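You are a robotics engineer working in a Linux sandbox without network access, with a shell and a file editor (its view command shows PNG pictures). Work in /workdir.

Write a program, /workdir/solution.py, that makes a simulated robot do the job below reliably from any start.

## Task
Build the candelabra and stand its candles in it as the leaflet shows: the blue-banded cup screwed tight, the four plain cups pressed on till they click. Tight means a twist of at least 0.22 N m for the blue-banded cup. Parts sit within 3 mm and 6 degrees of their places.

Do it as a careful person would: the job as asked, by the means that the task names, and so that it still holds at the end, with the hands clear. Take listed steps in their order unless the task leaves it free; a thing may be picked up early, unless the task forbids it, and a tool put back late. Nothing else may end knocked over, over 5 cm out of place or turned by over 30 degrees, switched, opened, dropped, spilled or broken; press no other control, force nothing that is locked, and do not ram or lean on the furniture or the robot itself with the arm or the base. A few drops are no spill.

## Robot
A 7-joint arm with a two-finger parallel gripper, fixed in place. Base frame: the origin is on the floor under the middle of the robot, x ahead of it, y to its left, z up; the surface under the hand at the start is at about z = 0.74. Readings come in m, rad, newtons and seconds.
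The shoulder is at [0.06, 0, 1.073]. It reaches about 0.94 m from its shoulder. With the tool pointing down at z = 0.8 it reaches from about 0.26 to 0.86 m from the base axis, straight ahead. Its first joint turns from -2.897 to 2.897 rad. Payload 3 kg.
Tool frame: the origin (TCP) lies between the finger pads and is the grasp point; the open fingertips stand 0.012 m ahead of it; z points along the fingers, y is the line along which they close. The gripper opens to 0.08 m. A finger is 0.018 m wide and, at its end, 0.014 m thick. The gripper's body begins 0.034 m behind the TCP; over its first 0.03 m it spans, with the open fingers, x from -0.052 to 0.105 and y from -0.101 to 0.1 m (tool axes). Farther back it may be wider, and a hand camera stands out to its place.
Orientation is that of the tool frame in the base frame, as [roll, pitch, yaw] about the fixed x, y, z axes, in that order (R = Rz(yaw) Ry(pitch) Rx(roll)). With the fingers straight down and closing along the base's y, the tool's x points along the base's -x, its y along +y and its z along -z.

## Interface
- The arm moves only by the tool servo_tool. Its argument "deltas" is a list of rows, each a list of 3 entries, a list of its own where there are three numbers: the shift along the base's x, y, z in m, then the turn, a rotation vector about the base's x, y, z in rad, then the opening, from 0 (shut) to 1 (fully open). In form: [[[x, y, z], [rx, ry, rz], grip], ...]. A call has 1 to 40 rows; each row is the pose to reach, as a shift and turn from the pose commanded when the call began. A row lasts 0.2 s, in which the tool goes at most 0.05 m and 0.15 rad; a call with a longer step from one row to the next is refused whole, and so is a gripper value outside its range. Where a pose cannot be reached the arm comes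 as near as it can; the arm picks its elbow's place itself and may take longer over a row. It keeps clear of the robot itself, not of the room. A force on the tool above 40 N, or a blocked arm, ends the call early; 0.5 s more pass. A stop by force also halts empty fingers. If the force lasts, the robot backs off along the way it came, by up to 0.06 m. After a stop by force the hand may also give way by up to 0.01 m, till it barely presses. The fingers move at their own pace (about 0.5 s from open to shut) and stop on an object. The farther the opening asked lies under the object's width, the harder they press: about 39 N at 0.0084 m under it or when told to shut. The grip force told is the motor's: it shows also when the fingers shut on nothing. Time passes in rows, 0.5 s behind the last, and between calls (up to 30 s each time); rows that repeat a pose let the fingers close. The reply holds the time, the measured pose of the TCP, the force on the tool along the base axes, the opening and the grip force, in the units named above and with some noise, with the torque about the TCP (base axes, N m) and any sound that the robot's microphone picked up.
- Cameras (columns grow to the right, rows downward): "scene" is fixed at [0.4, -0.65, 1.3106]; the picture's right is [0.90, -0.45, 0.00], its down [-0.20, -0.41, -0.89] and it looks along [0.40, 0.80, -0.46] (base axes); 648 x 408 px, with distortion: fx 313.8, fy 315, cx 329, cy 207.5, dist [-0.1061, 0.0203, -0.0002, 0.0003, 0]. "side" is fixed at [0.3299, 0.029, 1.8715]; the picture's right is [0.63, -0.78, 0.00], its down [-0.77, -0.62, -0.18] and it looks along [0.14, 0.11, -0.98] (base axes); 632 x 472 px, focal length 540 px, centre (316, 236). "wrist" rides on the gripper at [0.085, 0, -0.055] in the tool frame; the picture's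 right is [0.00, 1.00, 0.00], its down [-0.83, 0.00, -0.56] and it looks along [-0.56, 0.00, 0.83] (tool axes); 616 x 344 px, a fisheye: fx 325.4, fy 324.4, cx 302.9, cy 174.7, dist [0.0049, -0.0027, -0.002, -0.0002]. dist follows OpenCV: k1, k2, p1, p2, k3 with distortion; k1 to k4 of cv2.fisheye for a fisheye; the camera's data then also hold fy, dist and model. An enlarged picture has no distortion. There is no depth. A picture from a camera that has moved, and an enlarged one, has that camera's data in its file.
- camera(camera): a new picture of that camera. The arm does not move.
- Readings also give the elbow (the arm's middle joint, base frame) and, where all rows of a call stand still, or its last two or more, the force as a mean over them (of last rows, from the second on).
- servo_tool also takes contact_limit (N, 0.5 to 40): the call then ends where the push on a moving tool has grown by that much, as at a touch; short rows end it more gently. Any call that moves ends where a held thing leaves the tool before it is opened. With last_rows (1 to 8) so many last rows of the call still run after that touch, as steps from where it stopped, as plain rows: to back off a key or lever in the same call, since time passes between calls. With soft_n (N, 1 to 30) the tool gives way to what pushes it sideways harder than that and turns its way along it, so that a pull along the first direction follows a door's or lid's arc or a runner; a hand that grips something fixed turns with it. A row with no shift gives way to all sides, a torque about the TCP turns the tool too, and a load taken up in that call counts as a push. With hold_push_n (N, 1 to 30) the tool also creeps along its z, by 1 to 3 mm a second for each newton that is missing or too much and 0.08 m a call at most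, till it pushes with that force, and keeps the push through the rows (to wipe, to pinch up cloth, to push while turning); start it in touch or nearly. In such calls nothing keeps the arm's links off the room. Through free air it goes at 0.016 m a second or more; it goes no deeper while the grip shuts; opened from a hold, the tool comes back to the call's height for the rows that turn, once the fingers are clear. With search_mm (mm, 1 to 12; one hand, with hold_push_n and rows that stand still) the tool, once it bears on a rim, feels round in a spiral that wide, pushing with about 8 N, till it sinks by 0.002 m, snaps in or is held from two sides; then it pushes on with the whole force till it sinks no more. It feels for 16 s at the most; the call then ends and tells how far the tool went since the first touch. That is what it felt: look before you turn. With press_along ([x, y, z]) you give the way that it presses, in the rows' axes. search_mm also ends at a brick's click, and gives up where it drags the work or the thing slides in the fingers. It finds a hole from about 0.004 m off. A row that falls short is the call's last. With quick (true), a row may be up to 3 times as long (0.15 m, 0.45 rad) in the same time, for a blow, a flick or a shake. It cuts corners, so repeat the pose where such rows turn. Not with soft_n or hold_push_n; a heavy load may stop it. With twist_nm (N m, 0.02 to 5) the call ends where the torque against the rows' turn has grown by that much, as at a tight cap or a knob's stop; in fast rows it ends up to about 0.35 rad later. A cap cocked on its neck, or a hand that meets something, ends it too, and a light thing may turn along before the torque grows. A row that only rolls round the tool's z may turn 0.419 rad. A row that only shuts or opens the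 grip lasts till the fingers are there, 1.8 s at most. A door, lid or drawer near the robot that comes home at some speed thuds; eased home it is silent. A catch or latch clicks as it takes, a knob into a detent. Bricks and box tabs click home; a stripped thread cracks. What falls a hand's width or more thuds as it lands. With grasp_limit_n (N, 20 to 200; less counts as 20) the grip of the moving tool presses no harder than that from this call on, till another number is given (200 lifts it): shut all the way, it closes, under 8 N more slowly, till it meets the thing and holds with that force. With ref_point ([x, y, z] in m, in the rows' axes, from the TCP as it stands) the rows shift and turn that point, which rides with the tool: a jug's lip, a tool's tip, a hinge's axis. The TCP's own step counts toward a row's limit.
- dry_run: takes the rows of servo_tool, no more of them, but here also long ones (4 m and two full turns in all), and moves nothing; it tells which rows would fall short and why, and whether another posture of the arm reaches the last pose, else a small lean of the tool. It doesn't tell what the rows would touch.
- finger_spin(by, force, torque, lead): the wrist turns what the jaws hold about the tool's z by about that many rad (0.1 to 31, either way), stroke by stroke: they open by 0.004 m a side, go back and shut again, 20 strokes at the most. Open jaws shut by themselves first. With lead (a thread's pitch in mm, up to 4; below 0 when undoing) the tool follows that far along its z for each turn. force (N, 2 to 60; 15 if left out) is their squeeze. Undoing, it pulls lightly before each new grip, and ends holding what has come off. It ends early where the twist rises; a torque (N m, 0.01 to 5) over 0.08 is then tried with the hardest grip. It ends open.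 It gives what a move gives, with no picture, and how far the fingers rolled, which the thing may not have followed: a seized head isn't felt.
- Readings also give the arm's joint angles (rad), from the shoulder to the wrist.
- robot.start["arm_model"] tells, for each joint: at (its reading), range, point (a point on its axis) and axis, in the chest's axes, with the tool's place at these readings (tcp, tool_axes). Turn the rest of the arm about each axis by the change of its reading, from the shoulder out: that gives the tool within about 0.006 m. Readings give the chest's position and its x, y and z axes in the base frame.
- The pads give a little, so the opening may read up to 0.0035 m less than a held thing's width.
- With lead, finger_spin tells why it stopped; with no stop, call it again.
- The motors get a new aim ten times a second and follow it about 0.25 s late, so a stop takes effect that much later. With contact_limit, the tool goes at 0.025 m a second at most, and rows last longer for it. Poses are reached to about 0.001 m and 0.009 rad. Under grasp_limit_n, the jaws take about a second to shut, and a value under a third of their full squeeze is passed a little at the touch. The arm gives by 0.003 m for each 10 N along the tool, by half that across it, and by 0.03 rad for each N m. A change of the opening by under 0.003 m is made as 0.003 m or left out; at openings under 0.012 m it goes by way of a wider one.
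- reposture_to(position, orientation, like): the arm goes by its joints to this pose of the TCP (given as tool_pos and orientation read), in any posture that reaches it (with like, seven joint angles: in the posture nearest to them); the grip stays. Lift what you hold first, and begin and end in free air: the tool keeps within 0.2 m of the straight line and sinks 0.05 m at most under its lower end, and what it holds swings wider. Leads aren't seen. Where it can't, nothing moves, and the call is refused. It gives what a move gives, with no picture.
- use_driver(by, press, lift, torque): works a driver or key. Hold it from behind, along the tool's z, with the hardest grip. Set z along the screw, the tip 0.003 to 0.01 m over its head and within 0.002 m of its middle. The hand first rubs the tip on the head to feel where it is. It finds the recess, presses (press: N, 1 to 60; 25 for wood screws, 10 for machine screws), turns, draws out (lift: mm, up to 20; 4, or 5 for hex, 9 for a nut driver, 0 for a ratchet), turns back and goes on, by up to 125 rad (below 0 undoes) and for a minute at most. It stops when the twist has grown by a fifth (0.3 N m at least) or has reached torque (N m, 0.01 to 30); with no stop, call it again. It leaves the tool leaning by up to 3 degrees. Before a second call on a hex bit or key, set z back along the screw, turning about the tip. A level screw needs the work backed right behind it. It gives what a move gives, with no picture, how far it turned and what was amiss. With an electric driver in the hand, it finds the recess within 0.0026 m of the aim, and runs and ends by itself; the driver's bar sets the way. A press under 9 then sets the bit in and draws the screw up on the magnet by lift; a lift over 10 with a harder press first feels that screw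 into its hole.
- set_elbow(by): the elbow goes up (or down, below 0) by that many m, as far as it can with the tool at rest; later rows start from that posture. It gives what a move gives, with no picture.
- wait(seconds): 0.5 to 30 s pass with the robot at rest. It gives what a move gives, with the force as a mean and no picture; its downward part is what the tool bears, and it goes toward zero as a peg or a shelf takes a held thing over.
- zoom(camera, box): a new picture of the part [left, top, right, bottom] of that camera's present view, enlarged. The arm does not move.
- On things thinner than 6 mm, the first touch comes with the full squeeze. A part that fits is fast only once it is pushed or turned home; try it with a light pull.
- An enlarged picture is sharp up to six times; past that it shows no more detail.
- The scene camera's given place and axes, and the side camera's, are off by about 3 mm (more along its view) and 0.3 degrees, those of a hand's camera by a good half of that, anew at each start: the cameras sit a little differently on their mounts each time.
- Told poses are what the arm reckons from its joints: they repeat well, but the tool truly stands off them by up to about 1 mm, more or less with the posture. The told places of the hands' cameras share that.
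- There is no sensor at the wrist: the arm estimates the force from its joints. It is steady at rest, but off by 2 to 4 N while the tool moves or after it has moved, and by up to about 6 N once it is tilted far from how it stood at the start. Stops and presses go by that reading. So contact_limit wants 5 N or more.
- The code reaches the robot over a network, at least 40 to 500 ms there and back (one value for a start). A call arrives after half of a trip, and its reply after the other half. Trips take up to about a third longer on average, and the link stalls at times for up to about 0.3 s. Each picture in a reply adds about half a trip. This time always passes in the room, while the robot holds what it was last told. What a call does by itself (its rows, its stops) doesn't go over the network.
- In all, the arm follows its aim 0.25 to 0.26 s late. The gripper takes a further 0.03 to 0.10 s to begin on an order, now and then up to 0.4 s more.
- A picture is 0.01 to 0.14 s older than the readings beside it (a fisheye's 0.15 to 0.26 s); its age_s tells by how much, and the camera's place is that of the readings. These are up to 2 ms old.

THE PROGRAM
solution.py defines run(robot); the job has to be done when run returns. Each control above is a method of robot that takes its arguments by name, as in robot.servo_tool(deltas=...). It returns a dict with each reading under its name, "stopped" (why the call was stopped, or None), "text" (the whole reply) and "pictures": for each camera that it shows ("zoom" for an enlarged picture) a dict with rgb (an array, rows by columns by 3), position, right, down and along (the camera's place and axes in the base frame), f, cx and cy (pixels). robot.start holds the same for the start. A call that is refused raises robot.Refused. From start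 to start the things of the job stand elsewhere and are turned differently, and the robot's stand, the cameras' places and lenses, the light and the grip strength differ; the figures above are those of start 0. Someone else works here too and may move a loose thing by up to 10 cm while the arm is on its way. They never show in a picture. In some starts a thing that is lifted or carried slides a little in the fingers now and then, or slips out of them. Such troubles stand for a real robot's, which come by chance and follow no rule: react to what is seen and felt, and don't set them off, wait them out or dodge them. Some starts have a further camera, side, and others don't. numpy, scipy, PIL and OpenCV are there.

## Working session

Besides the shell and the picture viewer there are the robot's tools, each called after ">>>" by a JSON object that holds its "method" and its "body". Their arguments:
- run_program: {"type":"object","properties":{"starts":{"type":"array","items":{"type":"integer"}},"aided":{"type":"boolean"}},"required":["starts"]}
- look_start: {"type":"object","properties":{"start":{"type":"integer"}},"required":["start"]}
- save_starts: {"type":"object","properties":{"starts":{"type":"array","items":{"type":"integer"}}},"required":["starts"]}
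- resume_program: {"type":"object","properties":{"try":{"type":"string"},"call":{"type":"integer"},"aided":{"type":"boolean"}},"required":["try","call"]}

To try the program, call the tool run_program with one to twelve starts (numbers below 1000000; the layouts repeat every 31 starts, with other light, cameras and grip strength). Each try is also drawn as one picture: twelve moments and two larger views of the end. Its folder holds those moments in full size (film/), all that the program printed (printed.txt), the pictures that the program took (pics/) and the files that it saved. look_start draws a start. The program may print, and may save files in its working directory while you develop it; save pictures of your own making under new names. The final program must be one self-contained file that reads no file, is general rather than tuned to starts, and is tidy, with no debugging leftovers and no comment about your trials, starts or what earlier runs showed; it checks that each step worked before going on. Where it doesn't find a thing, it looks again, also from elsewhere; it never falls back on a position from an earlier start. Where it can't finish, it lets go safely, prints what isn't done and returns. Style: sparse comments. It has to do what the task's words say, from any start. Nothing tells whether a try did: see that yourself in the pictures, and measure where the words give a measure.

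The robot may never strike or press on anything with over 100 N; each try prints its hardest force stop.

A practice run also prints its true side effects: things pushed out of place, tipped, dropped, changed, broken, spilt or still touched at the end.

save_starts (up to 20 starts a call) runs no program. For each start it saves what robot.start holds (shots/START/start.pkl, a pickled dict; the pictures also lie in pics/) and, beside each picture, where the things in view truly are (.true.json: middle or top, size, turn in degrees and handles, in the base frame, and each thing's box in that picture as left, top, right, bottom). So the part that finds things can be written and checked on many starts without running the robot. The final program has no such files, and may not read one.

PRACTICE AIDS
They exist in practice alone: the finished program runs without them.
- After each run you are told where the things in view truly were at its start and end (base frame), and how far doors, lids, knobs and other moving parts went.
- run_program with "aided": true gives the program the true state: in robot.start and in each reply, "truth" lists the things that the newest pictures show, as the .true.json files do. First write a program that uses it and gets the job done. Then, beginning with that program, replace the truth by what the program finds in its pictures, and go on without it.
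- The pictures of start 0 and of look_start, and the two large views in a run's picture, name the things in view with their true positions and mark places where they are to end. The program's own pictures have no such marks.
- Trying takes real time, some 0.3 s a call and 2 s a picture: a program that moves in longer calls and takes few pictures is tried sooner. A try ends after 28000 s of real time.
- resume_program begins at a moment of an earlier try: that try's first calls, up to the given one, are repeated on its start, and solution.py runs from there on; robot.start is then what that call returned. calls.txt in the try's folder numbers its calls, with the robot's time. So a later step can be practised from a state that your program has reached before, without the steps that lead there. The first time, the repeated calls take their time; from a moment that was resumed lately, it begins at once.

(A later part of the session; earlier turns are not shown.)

```bash
cd /workdir && cat src/j_job.py
```

```text
class Slot(NamedTuple):
    """A place in the candelabra, on the rod or on an arm. Heights are over the table, in mm:
    of the seated part, of the pin that it goes onto or into, and the lowest that the rod leaves the hand."""
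    name: str
    height: float
    arm: int = None
    pin: Shape = ROD
    pin_height: float = 0
    lowest: float = 0

    @property
    def kind(self):
        return KINDS[self.name]

    @property
    def depth(self):
        """From where the part meets the pin down to its seat."""
        return self.pin.height + (self.pin_height - self.height) * MM

    def __str__(self):
        return f"{self.name} " + ("in the middle" if self.arm is None else f"on arm {self.arm + 1}")


LEAFLET = [Slot("stem", 28, lowest=101), Slot("collar", 98), Slot("branch", 112, lowest=158), Slot("ball", 142),
           Slot("pan", 174), Slot("blue-banded cup", 178.2),
           *(Slot("pan", 132, arm, SEAT, 112) for arm in range(4)),
           *(Slot("plain cup", 136.3, arm, PEG, 112) for arm in range(4)),
           *(Slot("blue candle", 153, arm, CUP, 136.3) for arm in range(4)),
           Slot("cream candle", 195, None, BLUE_CUP, 178.2)]
ANY_TILT = (0, 12, -12, 22, -22, -39)


class Job:
    ATTEMPTS = 9

    def __init__(self, robot):
        self.arm = Arm(robot)
        self.camera = Camera(self.arm)
        self.room = Room(self.arm, self.camera)
        self.hand = Hand(self.arm, self.camera, self.room)
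        self.foot, self.staged, self.placed, self.fast, self.done = None, None, {}, set(), []

    def build(self):
        self.persist(self.get_ready)
        self.persist(self.make_room)
        for slot in LEAFLET:
            self.persist(self.fit, slot)
            self.done.append(slot)

    def persist(self, step, *arguments):
        for attempt in range(self.ATTEMPTS):
            try:
                if attempt:
                    self.recover(attempt)
                return step(*arguments, attempt)
            except (Trouble, self.arm.robot.Refused) as why:
                print(*(f"{argument}:" for argument in arguments), why)
        raise Trouble("too many attempts")

    def recover(self, attempt):
        """Frees the hand and finds out how things lie now."""
        lost = self.let_go()
        if self.foot and not (lost and self.room.find_again(lost)):
            self.follow_foot()
            self.room.survey(thorough=attempt > 1)

    def let_go(self):
        """Puts down whatever is still held. Gives the part that has slipped out, if any."""
        arm, hand = self.arm, self.hand
        arm.note(arm.robot.wait(seconds=0.5))
        if hand.part and arm.width < hand.part.kind.span * MM / 2:
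            return hand.release()
        if hand.part:
            hand.part.pose = arm.pose @ hand.hold
            hand.put_down(hand.part.rest, ANY_TILT, look=False)
        return None

    def drift(self, by):
        """Notes that the candelabra has slid over the table."""
        for part in self.room.built:
            part.pose = part.pose.shifted(at_height(by, 0))

    def follow_foot(self):
        self.arm.rise_to(self.room.table + Room.SAFE)
        view = self.room.zoom_on(self.foot.pose.p, 0.18)
        free = freedom(np.eye(3)[:2] * 5 * MM)
        if view and refine([view], FOOT, self.foot.pose, free, 4 * MM).score < 0.3:
            match = locate([view], FOOT, [self.foot.pose], free, 0.11)
            if match.score > 0.45:
                self.drift(match.pose.p - self.foot.pose.p)

    def get_ready(self, attempt):
        """Checks the camera, surveys the table and measures the foot."""
        arm, room = self.arm, self.room
        arm.fingers(Arm.OPEN)
        arm.rise_to(arm.robot.start["tool_pos"][2] + 0.12)
        if not self.camera.calibrate() and attempt < 2:
            arm.move(arm.pose.turned(UP * 0.6, arm.pose.p))
            raise Trouble("the fingers did not show clearly")
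        room.survey(thorough=attempt > 0)
        foot = next((part for part in room.loose if part.kind.model is STAND), None)
        if not foot:
            raise Trouble("the foot was not found")
        seen, views = [], []
        for _ in range(2):
            seen.append(self.hand.face(foot, 0.3, 35, seen))
            views.append(self.camera.close(foot.centre, 0.11))
        free = freedom(np.eye(3) * 5 * MM)
        rim = locate(views, FOOT, [foot.pose], free, 10 * MM)
        starts = [rim.pose.shifted(UP * z * MM) for z in (0, -2, 2, -4, 4)]
        match = max((refine(views, ROD, start, free) for start in starts), key=lambda m: m.score)
        if min(rim.score, match.score) < foot.kind.least:
            raise Trouble("the foot is no longer where it was")
        room.loose.remove(foot)
        for part in room.loose:
            part.pose = part.pose.shifted(UP * (match.pose.p[2] - room.table))
        self.foot, foot.pose, room.table, room.built = foot, match.pose, match.pose.p[2], [foot]

    def make_room(self, attempt):
        """Moves the parts away that the arms will overhang."""
        room, hand = self.room, self.hand
        rings = np.array([level(a * DEG) * r for a in range(360) for r in np.arange(0, 0.118, 0.002)])
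        crown = [at_height(self.foot.centre, room.table + 0.175) + rings]
        for part in [p for p in room.loose if p.kind.name not in ("stem", "collar", "branch")]:
            if apart(part.centre, self.foot.centre) < 0.22:
                if hand.best_grip(part, ANY_TILT, None, room.relief(part, extra=crown)).cost > 30:
                    self.shift(part, ANY_TILT, part.rest, ANY_TILT, crown)

    def shift(self, part, tilts, lean, later, extra=(), limit=np.inf):
        """Takes a part to a clearing and leaves it there with that lean. Tells whether there was a way."""
        outlook = remembered(lambda hold: self.hand.best_rest(part, hold, lean, later, extra)[0])
        if self.hand.best_grip(part, tilts, outlook).cost >= limit:
            return False
        self.hand.take(part, tilts, outlook)
        self.hand.put_down(lean, later, extra)
        return True

    def bring_on(self, part):
        """One move toward having a part upright and free to take. Tells whether there was one."""
        if part.upright:
            return self.shift(part, ANY_TILT, 0, part.kind.tilts)
        if not part.lying:
            return self.shift(part, Hand.TURNING, 90, Hand.TURNING)
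        if part is not self.staged:
            if self.shift(part, Hand.TURNING, 0, part.kind.tilts, limit=20):
                return True
            if self.shift(part, ANY_TILT, part.rest, Hand.TURNING):
                self.staged = part
                return True
        self.staged = None
        return self.shift(part, Hand.TURNING, 0, part.kind.tilts)

    def unblock(self, part):
        """Moves a neighbour that keeps the fingers from a part."""
        for other in sorted(self.room.loose, key=lambda p: apart(p.centre, part.centre))[1:4]:
            if self.hand.best_grip(part, ANY_TILT, None, self.room.relief(part, other)).pose is not None:
                if self.shift(other, ANY_TILT, other.rest, ANY_TILT):
                    return True
        return False

    def fetch(self, slot):
        kind, hand = slot.kind, self.hand
        for _ in range(6):
            parts = [part for part in self.room.loose if part.kind is kind]
            if not parts:
                raise Trouble(f"no {kind.name} was found")
            outlook = remembered(lambda hold: self.placing(slot, hold)[0])
            costs = [hand.best_grip(part, kind.tilts, outlook).cost if part.upright else np.inf for part in parts]
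            if min(costs) < np.inf:
                return hand.take(parts[np.argmin(costs)], kind.tilts, outlook)
            parts.sort(key=lambda part: hand.best_grip(part, Hand.TURNING).cost)
            if not any(map(self.bring_on, parts)) and not any(map(self.unblock, parts)):
                break
        raise Trouble(f"the {kind.name} cannot be gripped")

    def seat(self, slot):
        place = self.foot.pose.p if slot.arm is None else self.placed[LEAFLET[2]].pose.point(ARM_ENDS[slot.arm] * MM)
        return Pose(at_height(place, self.room.table + slot.height * MM))

    def placing(self, slot, hold):
        """The cost and the hand's pose of the best way to bring a part so held to its seat."""
        seat = self.seat(slot)
        outward = heading(seat.p - self.arm.chain.shoulder)
        turns = range(45, 360, 90) if slot.name == "branch" else range(0, 360, 15)
        poses = [seat.turned(UP * (outward + a * DEG), seat.p) @ hold.inverse() for a in turns]
        short = max(0, self.room.table + slot.lowest * MM - poses[0].p[2])
        relief = self.room.relief(*([self.foot] if slot.arm is None else []))
        risk = self.hand.risks(relief, [pose.shifted(UP * short) for pose in poses], jaws(slot.kind, hold),
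                               slot.depth + 0.045 - short)
        return risk.min() if risk.min() < Relief.BLOCKED else np.inf, poses[risk.argmin()]

    def find_seat(self, slot, pose):
        """Looks at the held part, and at the pin from above it."""
        hand, seat = self.hand, self.seat(slot)
        pin = Part(Kind("pin", slot.pin, "", 0.4), seat.shifted(UP * (slot.pin_height - slot.height) * MM))
        tip, held = pin.pose.along(slot.pin.height), hand.hold.point(slot.kind.model.surface[::5])
        for aside in np.arange(0, 0.07, 0.015):
            above = pose.shifted(UP * (slot.depth + 0.04) + level(heading(-pose.R[:, 0])) * aside)
            eye = above.point(self.camera.mount.p)
            if np.linalg.norm(np.cross(above.point(held) - eye, unit(tip - eye)), axis=1).min() > 15 * MM:
                break
        hand.travel(above, above.p[2] - max(pose.p[2], self.room.table + slot.lowest * MM))
        hand.review()
        view = self.camera.close(tip - UP * 8 * MM, 20 * MM + slot.pin.radius)
        match = locate([view], slot.pin, [pin.pose], freedom(np.diag([2, 2, 0.3]) * MM), 7 * MM)
        if match.score < pin.kind.least:
            raise Trouble(f"the place for the {slot.name} is not where it was")
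        self.drift(match.pose.p - seat.p)

    def above_seat(self, slot):
        return self.arm.pose.point(self.hand.hold.p)[2] - self.seat(slot).p[2]

    def lower(self, slot):
        """Lets the held part down its pin. Tells whether it got as far as it should."""
        arm = self.arm
        end = max(-1.5 * MM, self.above_seat(slot) + self.room.table + slot.lowest * MM - arm.pose.p[2])
        for height, speed in ((slot.depth - 6 * MM, 0.008), (end + 6 * MM, 0.022), (end, 0.008)):
            way = self.above_seat(slot) - max(height, end)
            if way > MM and arm.feel(arm.pose.shifted(-UP * way), 7, speed):
                break
        return self.above_seat(slot) < end + {"blue-banded cup": 12.5, "plain cup": 8.5}.get(slot.name, 5) * MM

    def insert(self, slot):
        arm, hand = self.arm, self.hand
        for ahead, aside in ((0, 0), (0, 0), (1.4, 0), (-1.4, 0), (0, 1.4), (0, -1.4)):
            cost, pose = self.placing(slot, hand.hold)
            if cost == np.inf:
                raise Trouble(f"the hand cannot get to the {slot}")
            nudge = (level(heading(-pose.R[:, 0])) * ahead + pose.R[:, 1] * aside) * MM
            self.find_seat(slot, pose)
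            pose = hand.aligned(pose, self.seat(slot).shifted(nudge))
            arm.move(pose.shifted(UP * (slot.depth + 0.025)), pose.shifted(UP * (slot.depth + 6 * MM)), speed=0.06)
            if self.lower(slot):
                return
            arm.rise(slot.depth + 0.03 - self.above_seat(slot), 0.04)
        raise Trouble(f"the {slot.name} does not go on")

    def screw(self):
        """Turns the held cup down until it has twice in a row taken the full twist."""
        arm, start, tight = self.arm, self.arm.pose, 0
        for _ in range(9):
            z = np.clip(arm.pose.p[2], start.p[2] - 7 * MM, start.p[2])
            if arm.width > self.hand.part.kind.span * MM + 5 * MM:
                back = np.linspace(0, arm.q[6] + 1.2, 6)[1:]
                arm.opening = arm.width
                arm.move(*(Pose(at_height(start.p, z), turn(UP * angle) @ arm.pose.R) for angle in back))
            reply = arm.note(arm.robot.finger_spin(by=10, force=25, torque=0.34, lead=1.25))
            tight = tight + 1 if "rose to the torque" in reply["text"] else 0
            if tight == 2:
                return True
        return False

    def press(self, clicks):
        """Pushes the held cup down, harder and harder, until it clicks."""
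        arm = self.arm
        for force in (12, 15, 18, 21, 24, 27, 31):
            if arm.clicks == clicks:
                arm.run([arm.pose] * 8, hold_push_n=force, press_along=(-UP).tolist())
        arm.run([arm.pose] * 6, hold_push_n=4, press_along=(-UP).tolist())
        return arm.clicks > clicks

    def enter(self, slot, part):
        """Notes that a part is on its pin or, without a part, that the pin is empty."""
        self.placed[slot] = part
        self.room.built = [self.foot, *filter(None, self.placed.values())]

    def inspect(self, slot):
        """Looks at a part on its pin, if need be from several sides. Tells whether it is there."""
        part, seen, branch = self.placed.get(slot) or Part(slot.kind, self.seat(slot)), [], slot.name == "branch"
        free = freedom(np.diag([1, 1, 3]) * MM, [(2 * DEG, 0, 0), (0, 2 * DEG, 0), UP * branch * 8 * DEG])
        self.enter(slot, part)
        for _ in range(3):
            seen.append(self.hand.face(part, 0.27 if branch else 0.19, 45, seen))
            pose = self.hand.sight(part, 8 * MM, free, range(-45, 45, 3) if branch else (0,), True)
            if pose is not None and apart(pose.p, self.seat(slot).p) < 6 * MM:
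                self.drift((pose.p - self.seat(slot).p) * ("cup" in slot.name))
                part.pose = pose
                return True
        self.enter(slot, None)
        return False

    def finished(self, slot):
        pose = self.placed[slot].pose
        return slot in self.fast and pose.p[2] < self.seat(slot).p[2] + 2.5 * MM and pose.lean < 5 * DEG

    def lacking(self, slot):
        """Whether too few parts lie about for this place and those after it."""
        needed = sum(other.name == slot.name for other in LEAFLET[LEAFLET.index(slot):])
        return sum(part.kind is slot.kind for part in self.room.loose) < needed

    def retake(self, slot):
        """Grips a part that is on its pin but not home, and sets it on again."""
        part = self.placed[slot]
        self.enter(slot, None)
        self.room.loose.append(part)
        self.hand.grasp(part, part.kind.tilts)
        if "cup" in slot.name:
            self.lower(slot)
        else:
            self.arm.rise(slot.depth + 0.03 - self.above_seat(slot), 0.04)
            self.insert(slot)

    def fit(self, slot, attempt):
        """Brings one part into its place, makes it fast there, and checks it."""
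        clicks = self.arm.clicks
        if "cup" not in slot.name:
            self.fast.add(slot)
        if attempt and self.lacking(slot) and self.inspect(slot):
            if self.finished(slot):
                return
            self.retake(slot)
        else:
            self.enter(slot, None)
            self.fetch(slot)
            self.insert(slot)
        try:
            if slot.name == "blue-banded cup" and self.screw() or slot.name == "plain cup" and self.press(clicks):
                self.fast.add(slot)
        finally:
            part = self.hand.release()
            part.pose = Pose(self.seat(slot).p, turn(UP * heading(part.pose.R[:, 0])))
            self.enter(slot, part)
        if not (self.inspect(slot) and self.finished(slot)):
            raise Trouble("it is not home yet")
        if slot.name == "blue-banded cup":
            self.inspect(LEAFLET[2])


def run(robot):
    job = Job(robot)
    job.build()
```

```bash
cd /workdir && cat src/a_base.py src/e_arm.py
```

```text
"""Builds the candelabra and stands its candles in it, guided by the wrist camera."""
from functools import cache, cached_property
from typing import NamedTuple

import cv2
import numpy as np
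from scipy import ndimage
from scipy.spatial.transform import Rotation, Slerp

MM = 1e-3
DEG = np.pi / 180
UP = np.array([0.0, 0.0, 1.0])


class Trouble(Exception):
    """A step did not work out; it may be tried again."""


def unit(v):
    v = np.asarray(v, float)
    return v / (np.linalg.norm(v, axis=-1, keepdims=True) + 1e-12)


def turn(vector):
    return Rotation.from_rotvec(vector).as_matrix()


def turn_between(old, new):
    return Rotation.from_matrix(new @ old.T).as_rotvec()


def level(angle):
    return np.array([np.cos(angle), np.sin(angle), 0.0])


def heading(v):
    return np.arctan2(v[1], v[0])


def wrap(angle, period=2 * np.pi):
    return (angle + period / 2) % period - period / 2


def apart(a, b):
    """Distance seen from above."""
    return np.hypot(a[0] - b[0], a[1] - b[1])


def at_height(p, z):
    return np.array([p[0], p[1], z])


class Pose(NamedTuple):
    p: np.ndarray
    R: np.ndarray = np.eye(3)

    @property
    def axis(self):
        return self.R[:, 2]

    @property
    def lean(self):
        return np.arccos(np.clip(self.R[2, 2], -1, 1))

    def __matmul__(self, other):
        return Pose(self.point(other.p), self.R @ other.R)

    def inverse(self):
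        return Pose(-self.p @ self.R, self.R.T)

    def point(self, local):
        return self.p + np.asarray(local) @ self.R.T

    def local(self, point):
        return (point - self.p) @ self.R

    def along(self, distance):
        return self.p + self.axis * distance

    def shifted(self, by):
        return Pose(self.p + by, self.R)

    def turned(self, vector, about):
        R = turn(vector)
        return Pose(about + R @ (self.p - about), R @ self.R)


class Chain:
    """The arm's kinematics, for many poses at once.
    BALLS enclose the forearm: their places from the wrist along the sixth and fifth axes, and their radii."""
    BALLS = np.array([(-15, 0, 64), (35, 0, 58), (85, 0, 64), (75, -50, 55), (65, -100, 55), (50, -150, 58),
                      (25, -200, 64), (0, -250, 66), (0, -300, 66), (0, -384, 100)]) * MM

    def __init__(self, start):
        model, chest = start["arm_model"], np.array(start["chest position"])
        self.rest = np.array(model["at"])
        self.axes, self.points = unit(model["axis"]), np.array(model["point"]) + chest
        self.shoulder = self.points[0]
        self.tool = Pose(np.array(model["tcp"]) + chest, np.array(model["tool_axes"]).T)
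        self.low, self.high = np.array(model["range"]).T
        self.low[[0, 3]], self.high[[0, 3]] = (-2.0, 0.65), (2.0, 2.9)  # clear of the stand, the elbow well bent

    def forward(self, q):
        """The tool's places and axes, and a point on each joint with its axis."""
        R, shift, points, axes = np.tile(np.eye(3), (len(q), 1, 1)), 0, [], []
        for i, (point, axis) in enumerate(zip(self.points, self.axes)):
            points.append(R @ point + shift)
            axes.append(R @ axis)
            R = R @ turn(np.outer(q[:, i] - self.rest[i], axis))
            shift = points[-1] - R @ point
        return R @ self.tool.p + shift, R @ self.tool.R, np.stack(points, 1), np.stack(axes, 1)

    def solve(self, poses, q=None, steps=45):
        """Joint angles for the poses, and how far they stay from their ends (below 0: out of reach)."""
        p, R = np.array([pose.p for pose in poses]), np.array([pose.R for pose in poses])
        if q is None:
            middle = (self.low[6] + self.high[6]) / 2
            q = np.tile([0, 0.1, 0, 2, 0, 1, 0], (len(p), 1))
            q[:, 0] = heading((p - self.shoulder).T)
            q[:, 6] = middle + wrap(q[:, 0] - np.arctan2(-R[:, 0, 1], R[:, 1, 1]) - middle)
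        q = np.broadcast_to(q, (len(p), 7))
        for step in range(steps):
            now, axes_now, points, axes = self.forward(q)
            miss = np.c_[p - now, 0.25 * Rotation.from_matrix(R @ axes_now.transpose(0, 2, 1)).as_rotvec()]
            J = np.concatenate([np.cross(axes, now[:, None] - points), 0.25 * axes], 2)
            inverse = J @ np.linalg.inv(J.transpose(0, 2, 1) @ J + 1e-4 * np.eye(6))
            wish = 0.5 * (np.maximum(self.low + 0.4 - q, 0) - np.maximum(q - self.high + 0.4, 0))
            wish[:, 0], wish[:, 2] = 0, -0.12 * q[:, 2]
            wish *= step < steps - 7
            change = wish + (inverse @ (miss - (wish[:, None] @ J)[:, 0])[..., None])[..., 0]
            change /= np.maximum(1, np.abs(change).max(1, keepdims=True) / 0.25)
            q = np.clip(q + change, self.low, self.high)
        slack = np.minimum(q - self.low, self.high - q).min(1)
        return q, np.where((np.linalg.norm(miss, axis=1) < MM) & (slack > 0), slack, -1)

    def balls(self, q):
        _, _, points, axes = self.forward(q)
        return points[:, 5, None] + self.BALLS[:, :2] @ axes[:, [5, 4]]


def hand_blocks(width):
    """The hand as rounded blocks in the tool's frame: middles, half sizes, radii. Fingers come first."""
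    w = width / 2 / MM
    blocks = np.array([
        (-9, 9, w, w + 14, -7, 12, 0), (-9, 9, -w - 14, -w, -7, 12, 0),
        (-10, 10, w + 2, w + 20, -20, -7, 0), (-10, 10, -w - 20, -w - 2, -20, -7, 0),
        (-11, 11, w + 2, w + 28, -40, -20, 0), (-11, 11, -w - 28, -w - 2, -40, -20, 0),
        (-14, 14, -98, 94, -50, -40, 6), (-16, 16, -94, 90, -92, -55, 10), (-50, -28, -12, 12, -79, -47, 2),
        (89, 90, -6, 6, -66, -66, 18), (55, 72, -3, 3, -80, -78, 7), (25, 52, -3, 3, -92, -88, 7),
        (0, 0, 0, 0, -225, -140, 47), (-15, 15, -80, -40, -140, -125, 12)]) * MM
    low, high = blocks[:, 0:6:2], blocks[:, 1:6:2]
    return (low + high) / 2, (high - low) / 2, blocks[:, 6]


def tool_axes(facing, tilt=0.0):
    """Axes of a hand whose camera looks toward facing. Tilt swings the fingers that way too."""
    return turn(UP * facing) @ turn([0, -tilt, 0]) @ np.diag([-1.0, 1.0, -1.0])


class Dropped(Trouble):
    """The held part has left the fingers."""


class OutOfReach(Trouble):
    """The arm fell short of a pose."""


class Arm:
    OPEN = 80 * MM

    def __init__(self, robot):
        self.robot, self.chain = robot, Chain(robot.start)
        self.opening, self.clicks = self.OPEN, 0
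        self.note(robot.start)

    def note(self, reply):
        self.reply, self.width, self.q = reply, reply["width"], np.array(reply["joint angles"])
        self.clicks += any(sound in reply["text"] for sound in ("snap", "click"))
        self.pose = Pose(np.array(reply["tool_pos"]), Rotation.from_euler("xyz", reply["orientation"]).as_matrix())
        return reply

    def run(self, poses, **options):
        """Sends poses as rows. Tells whether a contact cut them short."""
        origin = self.pose
        for first in range(0, len(poses), 40):
            rows = [[(pose.p - origin.p).tolist(), turn_between(origin.R, pose.R).tolist(), self.opening / self.OPEN]
                    for pose in poses[first:first + 40]]
            reply = self.note(self.robot.servo_tool(deltas=rows, **options))
            if "left the tool" in (reply["stopped"] or ""):
                raise Dropped("the part slipped out of the fingers")
            if reply["stopped"]:
                return True
            if "out of reach" in reply["text"] and np.linalg.norm(self.pose.p - poses[:first + 40][-1].p) > 2 * MM:
                raise OutOfReach("a pose was out of reach")
            origin = poses[first:first + 40][-1]
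        return False

    def follow(self, path, speed=0.2, **options):
        """Goes through the poses of path, starting and ending softly."""
        path = [self.pose, *path]
        cost = [max(np.linalg.norm(b.p - a.p) / speed, np.linalg.norm(turn_between(a.R, b.R)) / 0.6, 1e-6)
                for a, b in zip(path, path[1:])]
        times = np.r_[0, np.cumsum(cost)]
        count = int(times[-1] / 0.2) + 3
        pace = np.minimum(np.minimum(np.arange(count) + 1, np.arange(count, 0, -1)), 3)
        at = np.cumsum(pace) / pace.sum() * times[-1]
        places = np.array([np.interp(at, times, column) for column in np.array([pose.p for pose in path]).T]).T
        axes = Slerp(times, Rotation.from_matrix([pose.R for pose in path]))(np.minimum(at, times[-1])).as_matrix()
        return self.run([*map(Pose, places, axes), path[-1]], **options)

    def move(self, *path, speed=0.2):
        """Follows a path. If something is in the way, it goes back."""
        trail = [self.pose, *path]
        if self.follow(path, speed):
            passed = np.argmin([np.linalg.norm(pose.p - self.pose.p) for pose in trail])
            self.follow(trail[:max(passed, 1)][::-1], 0.08)
            raise Trouble("the arm met something on its way")

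    def feel(self, goal, limit=7, speed=0.02):
        """Moves slowly toward goal and tells whether it touched something."""
        return self.follow([goal], speed, contact_limit=limit)

    def rise(self, by, speed=0.1):
        self.move(self.pose.shifted(UP * by), speed=speed)

    def lifted(self, pose, q, z):
        """Two poses with joint angles on the way up to height z: straight up, then in or out to stay in reach."""
        inward = -level(heading(pose.p - self.chain.shoulder))
        heights, offsets = np.linspace(max(z, pose.p[2]), pose.p[2], 8), sorted(np.arange(-4, 9) * 0.03, key=abs)
        way = [(pose, q)]
        for goals in ([Pose(at_height(pose.p, h), pose.R) for h in heights],
                      [Pose(at_height(pose.p + inward * d, heights[0]), pose.R) for d in offsets]):
            angles, slack = self.chain.solve(goals, q, 25)
            best = np.argmax(np.minimum(slack, 0.08))
            way.append((goals[best], angles[best]) if slack[best] > 0 else way[-1])
        return way[1:]

    def rise_to(self, z):
        if self.pose.p[2] < z:
            self.move(*(pose for pose, _ in self.lifted(self.pose, self.q, z)))

    def route(self, goal, z):
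        """The way from above the tool to above goal at about height z, even in the joints: poses and angles."""
        down = self.lifted(goal, self.chain.solve([goal])[0][0], z)
        stations = self.lifted(self.pose, self.q, z) + down[::-1]
        q = [np.linspace(qa, qb, int(max(np.linalg.norm(b.p - a.p) / 0.025, np.abs(qb - qa).max() / 0.08)) + 2)
             for (a, qa), (b, qb) in zip(stations, stations[1:])]
        q = np.vstack(q)
        return list(map(Pose, *self.chain.forward(q)[:2])), q

    def fingers(self, opening):
        self.opening = float(np.clip(opening, 0, self.OPEN))
        self.run([self.pose] * 3)

    def reposture(self, pose, q):
        angles = Rotation.from_matrix(pose.R).as_euler("xyz")
        try:
            self.robot.reposture_to(position=pose.p.tolist(), orientation=angles.tolist(), like=q.tolist())
        except self.robot.Refused:
            return False
        self.note(self.robot.wait(seconds=0.5))
        return True


class Pads:
    """The edges of the open fingers' pads that face the camera, in the tool's frame."""
    height = 0.0
    LINES = np.array([[(8.8, 49.1, -5), (8.8, 49.1, 8)], [(8.8, 41, 9.3), (8.8, 48, 9.3)],
                      [(8.8, 41, -5.8), (8.8, 48, -5.8)], [(-8, 48.15, -5.8), (8, 48.15, -5.8)],
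                      [(-8.4, 41, -5.8), (-8.4, 47.5, -5.8)]]) * MM

    def edges(self, eye, step):
        lines = np.vstack([self.LINES, self.LINES * [1, -1, 1]])
        return (np.linspace(lines[:, 0], lines[:, 1], 10, axis=1).reshape(-1, 3),
                np.repeat(unit(lines[:, 1] - lines[:, 0]), 10, axis=0))


class Camera:
    """The wrist camera, brought into line with the arm's readings and with the fingers."""
    MOUNT = Pose(np.array([0.085, 0, -0.055]), np.array([[0, 1, 0], unit([-125, 0, -85]), unit([-85, 0, 125])]).T)

    def __init__(self, arm):
        self.arm, self.mount, self.errors = arm, self.MOUNT, []
        self.last = self.view(arm.robot.start["pictures"]["wrist"])

    def view(self, picture):
        told = Pose(np.array(picture["position"]), np.array([picture[k] for k in ("right", "down", "along")]).T)
        expected = self.arm.pose @ self.MOUNT
        self.errors.append(np.r_[expected.p - told.p, turn_between(told.R, expected.R)])
        error = np.median(self.errors, axis=0)
        tool = self.arm.pose = Pose(told.p + error[:3], turn(error[3:]) @ told.R) @ self.MOUNT.inverse()
        middle, half, _ = (part[:6] for part in hand_blocks(self.arm.width))

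        def hidden(points):
            start = self.mount.p - middle
            way = (tool.local(points) - self.mount.p)[..., None, :] + 1e-9
            a, b = (-half - 1.5 * MM - start) / way, (half + 1.5 * MM - start) / way
            return (np.minimum(a, b).max(-1) < np.minimum(np.maximum(a, b).min(-1), 1)).any(-1)

        return View(picture, tool @ self.mount, hidden)

    def wide(self):
        self.last = self.view(self.arm.robot.camera(camera="wrist")["pictures"]["wrist"])
        return self.last

    def close(self, point, radius):
        """An enlarged picture of what lies within radius of point."""
        camera = self.arm.pose @ self.mount
        u, v = self.last.project(self.last.camera.point(camera.local(point)))
        half = max(25, self.last.f * radius / np.linalg.norm(point - camera.p))
        if not self.last.inside(u, v):
            raise Trouble("the place is out of the camera's sight")
        rows, cols = self.last.rgb.shape[:2]
        box = np.clip([u - half, v - half, u + half, v + half], 0, [cols, rows] * 2).astype(int).tolist()
        return self.view(self.arm.robot.zoom(camera="wrist", box=box)["pictures"]["zoom"])

    def calibrate(self):
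        """Finds the camera's true place on the hand from the open fingers. Tells whether they showed well."""
        views = [self.close(self.arm.pose.point([0, y, 0]), 22 * MM) for y in (-46 * MM, 46 * MM)]
        tool, (right, down, along) = self.arm.pose, views[0].camera.R.T
        for view in views:
            view.hidden = None
        free = freedom([2 * MM * right, 2 * MM * down, 4 * MM * along])
        starts = [tool.shifted((along * a + down * d) * MM) for a in (-6, -2, 2, 6) for d in (-1.5, 1.5)]
        best = max((refine(views, Pads(), start, free) for start in starts), key=lambda m: m.score)
        if best.score > 0.7:
            self.mount = self.mount.shifted(-tool.local(best.pose.p))
        return best.score > 0.7

    def aimed(self, point, distance, facing, slant=0.0):
        """The tool's pose from which the camera looks at point, slant off the vertical."""
        R = tool_axes(facing, slant - np.arccos(self.mount.R[2, 2]))
        return Pose(point - R @ (self.mount.p + self.mount.axis * distance), R)
```

```bash
cd /workdir && cat src/i_hand.py src/g_relief.py
```

```text
class Grip(NamedTuple):
    """The hand's pose and opening round a part, and the part's pose in the tool's frame once it is held."""
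    pose: Pose = None
    opening: float = 0.0
    hold: Pose = None
    cost: float = np.inf


def girth(kind, hold):
    return kind.model.height if abs(hold.axis[1]) > 0.7 else kind.span * MM


def jaws(kind, hold):
    return girth(kind, hold) + (24 if kind.model is BRANCH else 10) * MM


def grips(part, tilts):
    """The ways to take a part with these tilts of the hand. A lying part may also be taken askew or by its ends."""
    kind, toward = part.kind, heading(-part.pose.axis)
    if part.lying:
        ways = [(toward, tilt, 0, kind.grip * MM) for tilt in tilts if tilt]
        for side in (0, np.pi) if 0 in tilts else ():
            ways += [(toward + side, 0, skew * DEG, kind.grip * MM) for skew in (0, 15, -15, 30, -30)]
            if kind.model in (CUP, BLUE_CUP) and abs(part.pose.axis[2]) < 0.3:
                ways.append((toward + side + np.pi / 2, 0, 0, kind.model.height / 2))
    elif kind.model is BRANCH:
        ways = [(heading(part.pose.R[:, 0]) + a * DEG, 0, 0, kind.grip * MM) for a in range(45, 360, 90)]
    else:
        ways = [(a * DEG, tilt, 0, kind.grip * MM) for tilt in tilts for a in range(0, 360, 15)]
    found = []
    for facing, tilt, skew, height in ways:
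        R, point = tool_axes(facing, tilt * DEG), part.pose.along(height)
        for higher in (0, 3, 6):
            pose = Pose(point + UP * higher * MM - R[:, 2] * Hand.PAD, R)
            hold = pose.inverse() @ part.pose
            cost = 1.5 * higher + 20 * abs(skew) + abs(tilt - tilts[0]) / 3 + 8 * abs(hold.axis[1])
            opening = min(Arm.OPEN, jaws(kind, hold) + 22 * MM * abs(skew))
            found.append(Grip(pose.turned(UP * skew, point), opening, hold, cost))
    return found


def squared(hold):
    """The same hold of a round part, rolled so that its x axis is on the side the fingers point to."""
    x = unit(np.cross(hold.axis, np.cross([1e-3, 0, 1], hold.axis)))
    return Pose(hold.p, np.c_[x, np.cross(hold.axis, x), hold.axis])


def remembered(outlook):
    """Works an outlook out only once for holds that are much alike."""
    known = {}

    def recall(hold):
        key = tuple(np.round(hold.axis, 1))
        if key not in known:
            known[key] = outlook(hold)
        return known[key]

    return recall


class Hand:
    """Looks at parts, takes them, carries them and puts them down."""
    PAD = 3 * MM
    HOVER = 55 * MM
    TURNING = (30, 20, 10)

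    def __init__(self, arm, camera, room):
        self.arm, self.camera, self.room = arm, camera, room
        self.part = self.hold = None
        self.failed = []

    def lowest_route(self, relief, goal):
        points, routes = [hand_points(round(self.arm.width / MM))[::3], WRIST_SWEEP], []
        if self.part:
            points.append(self.hold.point(self.part.kind.model.surface[::7]))
        base = max(self.arm.pose.p[2], goal.p[2])
        for z in np.arange(base, max(base + 0.01, self.room.table + 0.5), 0.04):
            path, q = self.arm.route(goal, z)
            routes.append((relief.crowding(path, q, np.vstack(points)), path))
            if not routes[-1][0]:
                break
        return min(routes, key=lambda route: route[0])[1]

    def can_sink(self, relief, goal):
        """Whether the arm, in the posture that it has come to, gets down to goal as freely as was planned."""
        arm = self.arm
        way = [Pose(p, goal.R) for p in np.linspace(goal.p, arm.pose.p, 6)]
        (q, slack), planned = arm.chain.solve(way, arm.q, 7), arm.chain.solve(way)[0]
        if slack.min() < 0.02 or abs(q[0, 2] - planned[0, 2]) > (1.3 if self.part else 0.7):
            return False
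        return (relief.arm_within(q).sum(1) <= 1.5 * relief.arm_within(planned).sum(1))[:4].all()

    def travel(self, goal, sink=HOVER):
        """Goes up, across and down to goal, in a posture from which the hand can sink that much farther."""
        arm, relief, safe = self.arm, self.room.relief(), self.room.table + Room.SAFE
        try:
            arm.move(*self.lowest_route(relief, goal))
            twisted = not self.can_sink(relief, goal.shifted(-UP * sink))
        except OutOfReach:
            twisted = True
        if twisted:
            (top, _), highest = arm.lifted(goal, arm.chain.solve([goal])[0][0], safe)
            arm.rise_to(safe)
            if not arm.reposture(*highest):
                raise Trouble("the arm found no way there")
            arm.move(top, goal)
        elif np.linalg.norm(arm.pose.p - goal.p) > 2 * MM:
            arm.move(goal)

    def risks(self, relief, poses, opening, rise=HOVER):
        """Costs of poses, with those set back that went wrong before or lie far from the present one."""
        risk = relief.risks(poses, opening, rise)
        for i, pose in enumerate(poses):
            risk[i] += 0.6 * np.arccos(np.clip((np.trace(pose.R.T @ self.arm.pose.R) - 1) / 2, -1, 1))
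            risk[i] += 9 * sum(np.linalg.norm(pose.p - bad.p) < 12 * MM and np.trace(pose.R.T @ bad.R) > 2.85
                               for bad in self.failed)
        return risk

    def sight(self, part, spread, free, turns=(0,), on_pin=False):
        """Finds a part anew near where it is thought to be: beside it or, on a pin, above it."""
        model = part.kind.model
        view = self.camera.close(part.centre, np.hypot(model.radius, model.height / 2) + spread)
        poses = [part.pose.turned(UP * a * DEG, part.centre) for a in turns]
        ways = [UP, view.camera.R[:, 0] / 2] if on_pin else np.eye(3)[:2]
        match = locate([view], model, poses, free, spread, ways)
        return match.pose if match.score > part.kind.least else None

    def face(self, part, distance, slant, other_than=()):
        """Brings the camera to where it has a free view of a part."""
        relief, point = self.room.relief(), part.centre
        poses = [self.camera.aimed(point, distance + farther, a * DEG, (slant - less) * DEG)
                 for farther, less in ((0, 0), (0.05, 14), (0.15, 14)) for a in range(0, 360, 20)]
        risk = self.risks(relief, poses, self.arm.width, 0) + np.repeat([0, 6, 12], 18)
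        for i, pose in enumerate(poses):
            ray = unit(pose.point(self.camera.mount.p) - point)
            risk[i] += 15 * relief.within(point + np.outer(np.arange(0.06, 0.2, 0.004), ray))[2].any()
            risk[i] += 12 * any(pose.R[:, 1] @ seen.R[:, 1] > 0.5 for seen in other_than)
        if risk.min() > 5 * Relief.BLOCKED:
            raise Trouble(f"the {part.kind.name} cannot be looked at")
        self.travel(poses[risk.argmin()], 0)
        return poses[risk.argmin()]

    def best_grip(self, part, tilts, outlook=None, relief=None):
        """The grip that costs least, together with the outlook of what it is taken for."""
        options = grips(part, tilts)
        risk = self.risks(relief or self.room.relief(part), [g.pose for g in options], [g.opening for g in options])
        best = Grip()
        for i in np.argsort(risk + [grip.cost for grip in options]):
            cost = risk[i] + options[i].cost
            if risk[i] < Relief.BLOCKED and cost < best.cost:
                cost += outlook(options[i].hold) if outlook else 0
                best = min(best, options[i]._replace(cost=cost), key=lambda grip: grip.cost)
        return best

    def grasp(self, part, tilts, outlook=None):
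        """Shuts the fingers on a part, after a last look from just above it."""
        arm, kind = self.arm, part.kind
        for looks in range(4):
            grip = self.best_grip(part, tilts, outlook)
            if grip.pose is None:
                raise Trouble(f"the {kind.name} cannot be gripped")
            above = grip.pose.shifted(UP * self.HOVER)
            if looks and np.linalg.norm(above.p - arm.pose.p) < 15 * MM and np.trace(above.R.T @ arm.pose.R) > 2.85:
                break
            self.failed.append(grip.pose)
            self.travel(above)
            self.failed.pop()
            pose = self.sight(part, 12 * MM, looseness(part), (0, -7, 7) if part.lying or kind.model is BRANCH else (0,))
            if pose is None:
                self.room.loose.remove(part)
                raise Trouble(f"the {kind.name} is no longer where it was")
            part.pose = pose
        else:
            raise Trouble(f"no grip on the {kind.name} could be settled on")
        self.failed.append(grip.pose)
        arm.opening = grip.opening
        arm.move(above, above)
        if arm.feel(grip.pose, 8, 0.025):
            arm.rise(self.HOVER)
            raise Trouble(f"the fingers met something beside the {kind.name}")
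        arm.fingers(0)
        if not -7 * MM < arm.width - girth(kind, grip.hold) < 3 * MM:
            arm.fingers(grip.opening)
            arm.rise(self.HOVER)
            raise Trouble(f"the fingers missed the {kind.name}")
        self.room.loose.remove(part)
        self.part, self.hold = part, grip.hold
        self.failed.pop()

    def take(self, part, tilts, outlook):
        self.grasp(part, tilts, outlook)
        self.arm.rise(self.HOVER, 0.06)

    def review(self):
        """Sees how the held part sits in the fingers."""
        arm, kind = self.arm, self.part.kind
        model = BARE_CANDLE if kind.model is CANDLE else kind.model
        if arm.width < kind.span * MM / 2:
            raise Dropped(f"the {kind.name} slipped out of the fingers")
        size = np.hypot(model.radius, model.height / 2)
        view = self.camera.close(arm.pose.point(self.hold.along(model.height / 2)), min(size, 0.06) + 8 * MM)
        pose, pads, (x, y, z) = arm.pose @ self.hold, arm.pose.along(self.PAD), arm.pose.R.T
        free = freedom([x * MM, y * MM / 2, z * 2 * MM], [x * DEG, y * 4 * DEG, z * 2 * DEG],
                       pose.along(model.height / 2) - pads)
        starts = [pose.turned(y * a * DEG, pads) for a in (0, -3, 3, -6, 6, -10, 10, -15, 15, -22, 22)]
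        matches = [refine([view], model, start, free) for start in [pose] + scan(view, model, starts, 8 * MM, [z, y / 8])]
        match = max(matches[1:], key=lambda m: m.score, default=matches[0])
        match = match if match.score > matches[0].score + 0.03 else matches[0]
        if match.score < 0.8 * kind.least:
            raise Trouble(f"the {kind.name} does not show in the fingers as it should")
        self.hold = arm.pose.inverse() @ match.pose

    def aligned(self, hand, goal):
        """The pose next to hand that puts the held part's bottom and axis onto goal's."""
        part = hand @ self.hold
        swing = Rotation.align_vectors([goal.axis], [part.axis])[0].as_rotvec()
        return hand.turned(swing, part.p).shifted(goal.p - part.p)

    def release(self, rise=HOVER):
        """Opens the fingers and leaves the part where it is."""
        part, part.pose = self.part, self.arm.pose @ self.hold
        self.part = None
        self.arm.fingers(jaws(part.kind, self.hold))
        self.arm.rise(rise)
        return part

    def best_rest(self, part, hold, lean, tilts, extra=()):
        """Where to put a part down with that lean, so that it can be taken with these tilts of the hand."""
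        relief, opening, best = self.room.relief(part, extra=extra), jaws(part.kind, hold), (np.inf, None, None)
        for rank, place in enumerate(self.room.clearings(part)):
            if 1.5 * rank > best[0]:
                break
            rests = [resting(part.kind, place, self.room.table, lean * DEG, a * DEG) for a in range(0, 360, 20)]
            if 25 < lean < 155:
                after = [grips(Part(part.kind, rest), tilts[:1])[1] for rest in rests]
                later = relief.risks([grip.pose for grip in after], after[0].opening)
            else:
                later = np.full(len(rests), self.best_grip(Part(part.kind, rests[0]), tilts, None, relief).cost)
            for drop in (0, 3, 6, 12, 21):
                poses = [rest.shifted(UP * drop * MM) @ squared(hold).inverse() for rest in rests]
                risk = self.risks(relief, poses, opening)
                cost = np.where((risk < Relief.BLOCKED) & (later < Relief.BLOCKED), risk + later, np.inf)
                cost += 1.5 * rank + 2 * drop
                if cost.min() < best[0]:
                    best = cost.min(), poses[cost.argmin()], rests[cost.argmin()].shifted(UP * drop * MM)
                if best[0] < 2 * drop + 20:
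                    break
        return best

    def put_down(self, lean, tilts, extra=(), look=True):
        _, pose, rest = self.best_rest(self.part, self.hold, lean, tilts, extra)
        if pose is None:
            raise Trouble(f"there is no free place for the {self.part.kind.name}")
        self.travel(pose.shifted(UP * self.HOVER))
        if look:
            self.review()
        pose = self.aligned(pose, rest)
        lowest = pose.point(hand_points(round(jaws(self.part.kind, self.hold) / MM)))[:, 2].min()
        pose = pose.shifted(UP * max(-0.5 * MM, self.room.table + 1.5 * MM - lowest))
        self.arm.move(pose.shifted(UP * 10 * MM), speed=0.08)
        self.arm.feel(pose, 7, 0.01)
        part = self.release()
        part.pose = resting(part.kind, part.centre, self.room.table, lean * DEG, heading(part.pose.axis))
        self.room.loose.append(part)


def on_sphere(count):
    z = np.linspace(-1, 1, count + 2)[1:-1]
    angle, r = np.arange(count) * 2.39996, np.sqrt(1 - z * z)
    return np.c_[r * np.cos(angle), r * np.sin(angle), z]


@cache
def hand_points(opening_mm):
    """Points on the hand's faces, in the tool's frame."""
    points = []
    for index, (middle, half, radius) in enumerate(zip(*hand_blocks(opening_mm * MM))):
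        pitch = (4 if index < 6 else 6 if radius < 30 * MM else 9) * MM
        ticks = [np.linspace(-size, size, int(2 * size / pitch) + 2) for size in half + radius]
        grid = np.stack(np.meshgrid(*ticks), -1).reshape(-1, 3)
        grid = grid[(np.abs(grid) > half + radius - 1e-6).any(1)]
        core = np.clip(grid, -half, half)
        points.append(middle + core + unit(grid - core) * radius)
    return np.vstack(points)


UNDERSIDE = on_sphere(360)[:200]
WRIST_SWEEP = np.array([level(a) * r + UP * z for r, z in [(r, -0.155) for r in np.arange(0.06, 0.2, 0.016)]
                        + [(0.19, z) for z in np.arange(-0.265, -0.16, 0.018)]
                        for a in np.arange(0, 2 * np.pi, 0.016 / r)])


class Relief:
    """The height of everything in the way, and how near the arm comes to it."""
    CELL = Plan.CELL / 2
    MARGINS = np.array([0, 3, 7, 14, 30]) * MM
    BLOCKED = 50

    def __init__(self, room, surfaces):
        self.corner, self.table, self.chain = room.plan.corner, room.table, room.arm.chain
        top = np.kron(room.fixed, np.ones((2, 2), np.float32))
        for points in surfaces:
            np.maximum.at(top, self.cells(points), (points[:, 2] - self.table).astype(np.float32))
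        self.top = top = np.where(top > 0, top, np.float32(-1))
        self.maps = [cv2.dilate(top, disc(m / self.CELL)) + self.table + MM + m / 4 for m in self.MARGINS]

    def cells(self, points):
        index = np.clip(((points[..., :2] - self.corner) / self.CELL + 1).astype(int), 0, 2 * Plan.CELLS - 1)
        return index[..., 1], index[..., 0]

    def within(self, points):
        """For each margin, how many of the points come that near to something."""
        cells = self.cells(points)
        return np.array([(points[..., 2] < top[cells]).sum(-1) for top in self.maps])

    def arm_within(self, q):
        """The same for the forearm in each posture, the table included."""
        points = self.chain.balls(q)[:, :, None] + Chain.BALLS[:, 2, None, None] * UNDERSIDE
        points = points.reshape(len(q), -1, 3)
        return self.within(points) + (points[..., 2] < self.table + self.MARGINS[:, None, None]).sum(-1)

    def risks(self, poses, opening, rise=0.06):
        """A cost for each pose of the hand: BLOCKED or more if it touches something,
        and far more if it, or the pose that much higher, is out of reach."""
        opening = np.broadcast_to(opening, len(poses))
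        q, slack = self.chain.solve(poses)
        slack = np.minimum(slack, self.chain.solve([pose.shifted(UP * rise) for pose in poses], q, 16)[1])
        risk = np.where(slack < 0.03, 10 * self.BLOCKED, 40 * np.maximum(0.3 - slack, 0))
        for i, near_arm in zip(np.nonzero(slack >= 0.03)[0], self.arm_within(q).T[slack >= 0.03]):
            hand = poses[i].point(hand_points(round(opening[i] / MM)))
            near_hand = self.within(hand)
            nearness = np.sqrt(near_hand) @ [4, 1.5, 0.5, 0.15, 0.03] + np.sqrt(near_arm) @ [6, 0, 0, 2, 0.7]
            touches = near_hand[0] + near_arm[2] > 0
            risk[i] += self.BLOCKED + nearness if touches else 30 * np.tanh(nearness / 30)
            risk[i] += 4 * self.BLOCKED * (hand[:, 2].min() < self.table + 1.8 * MM)
        return risk

    def crowding(self, path, q, points):
        """How much of the arm, and of points that ride with the tool, comes near to something along a path."""
        swept = np.vstack([pose.point(points) for pose in path]) - UP * 10 * MM
        near_hand, near_arm = self.within(swept), self.arm_within(q).sum(1)
        return near_hand @ [100, 0, 30, 5, 1] + near_arm @ [300, 0, 0, 30, 0] + 100 * (swept[:, 2] < self.table).sum()
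```

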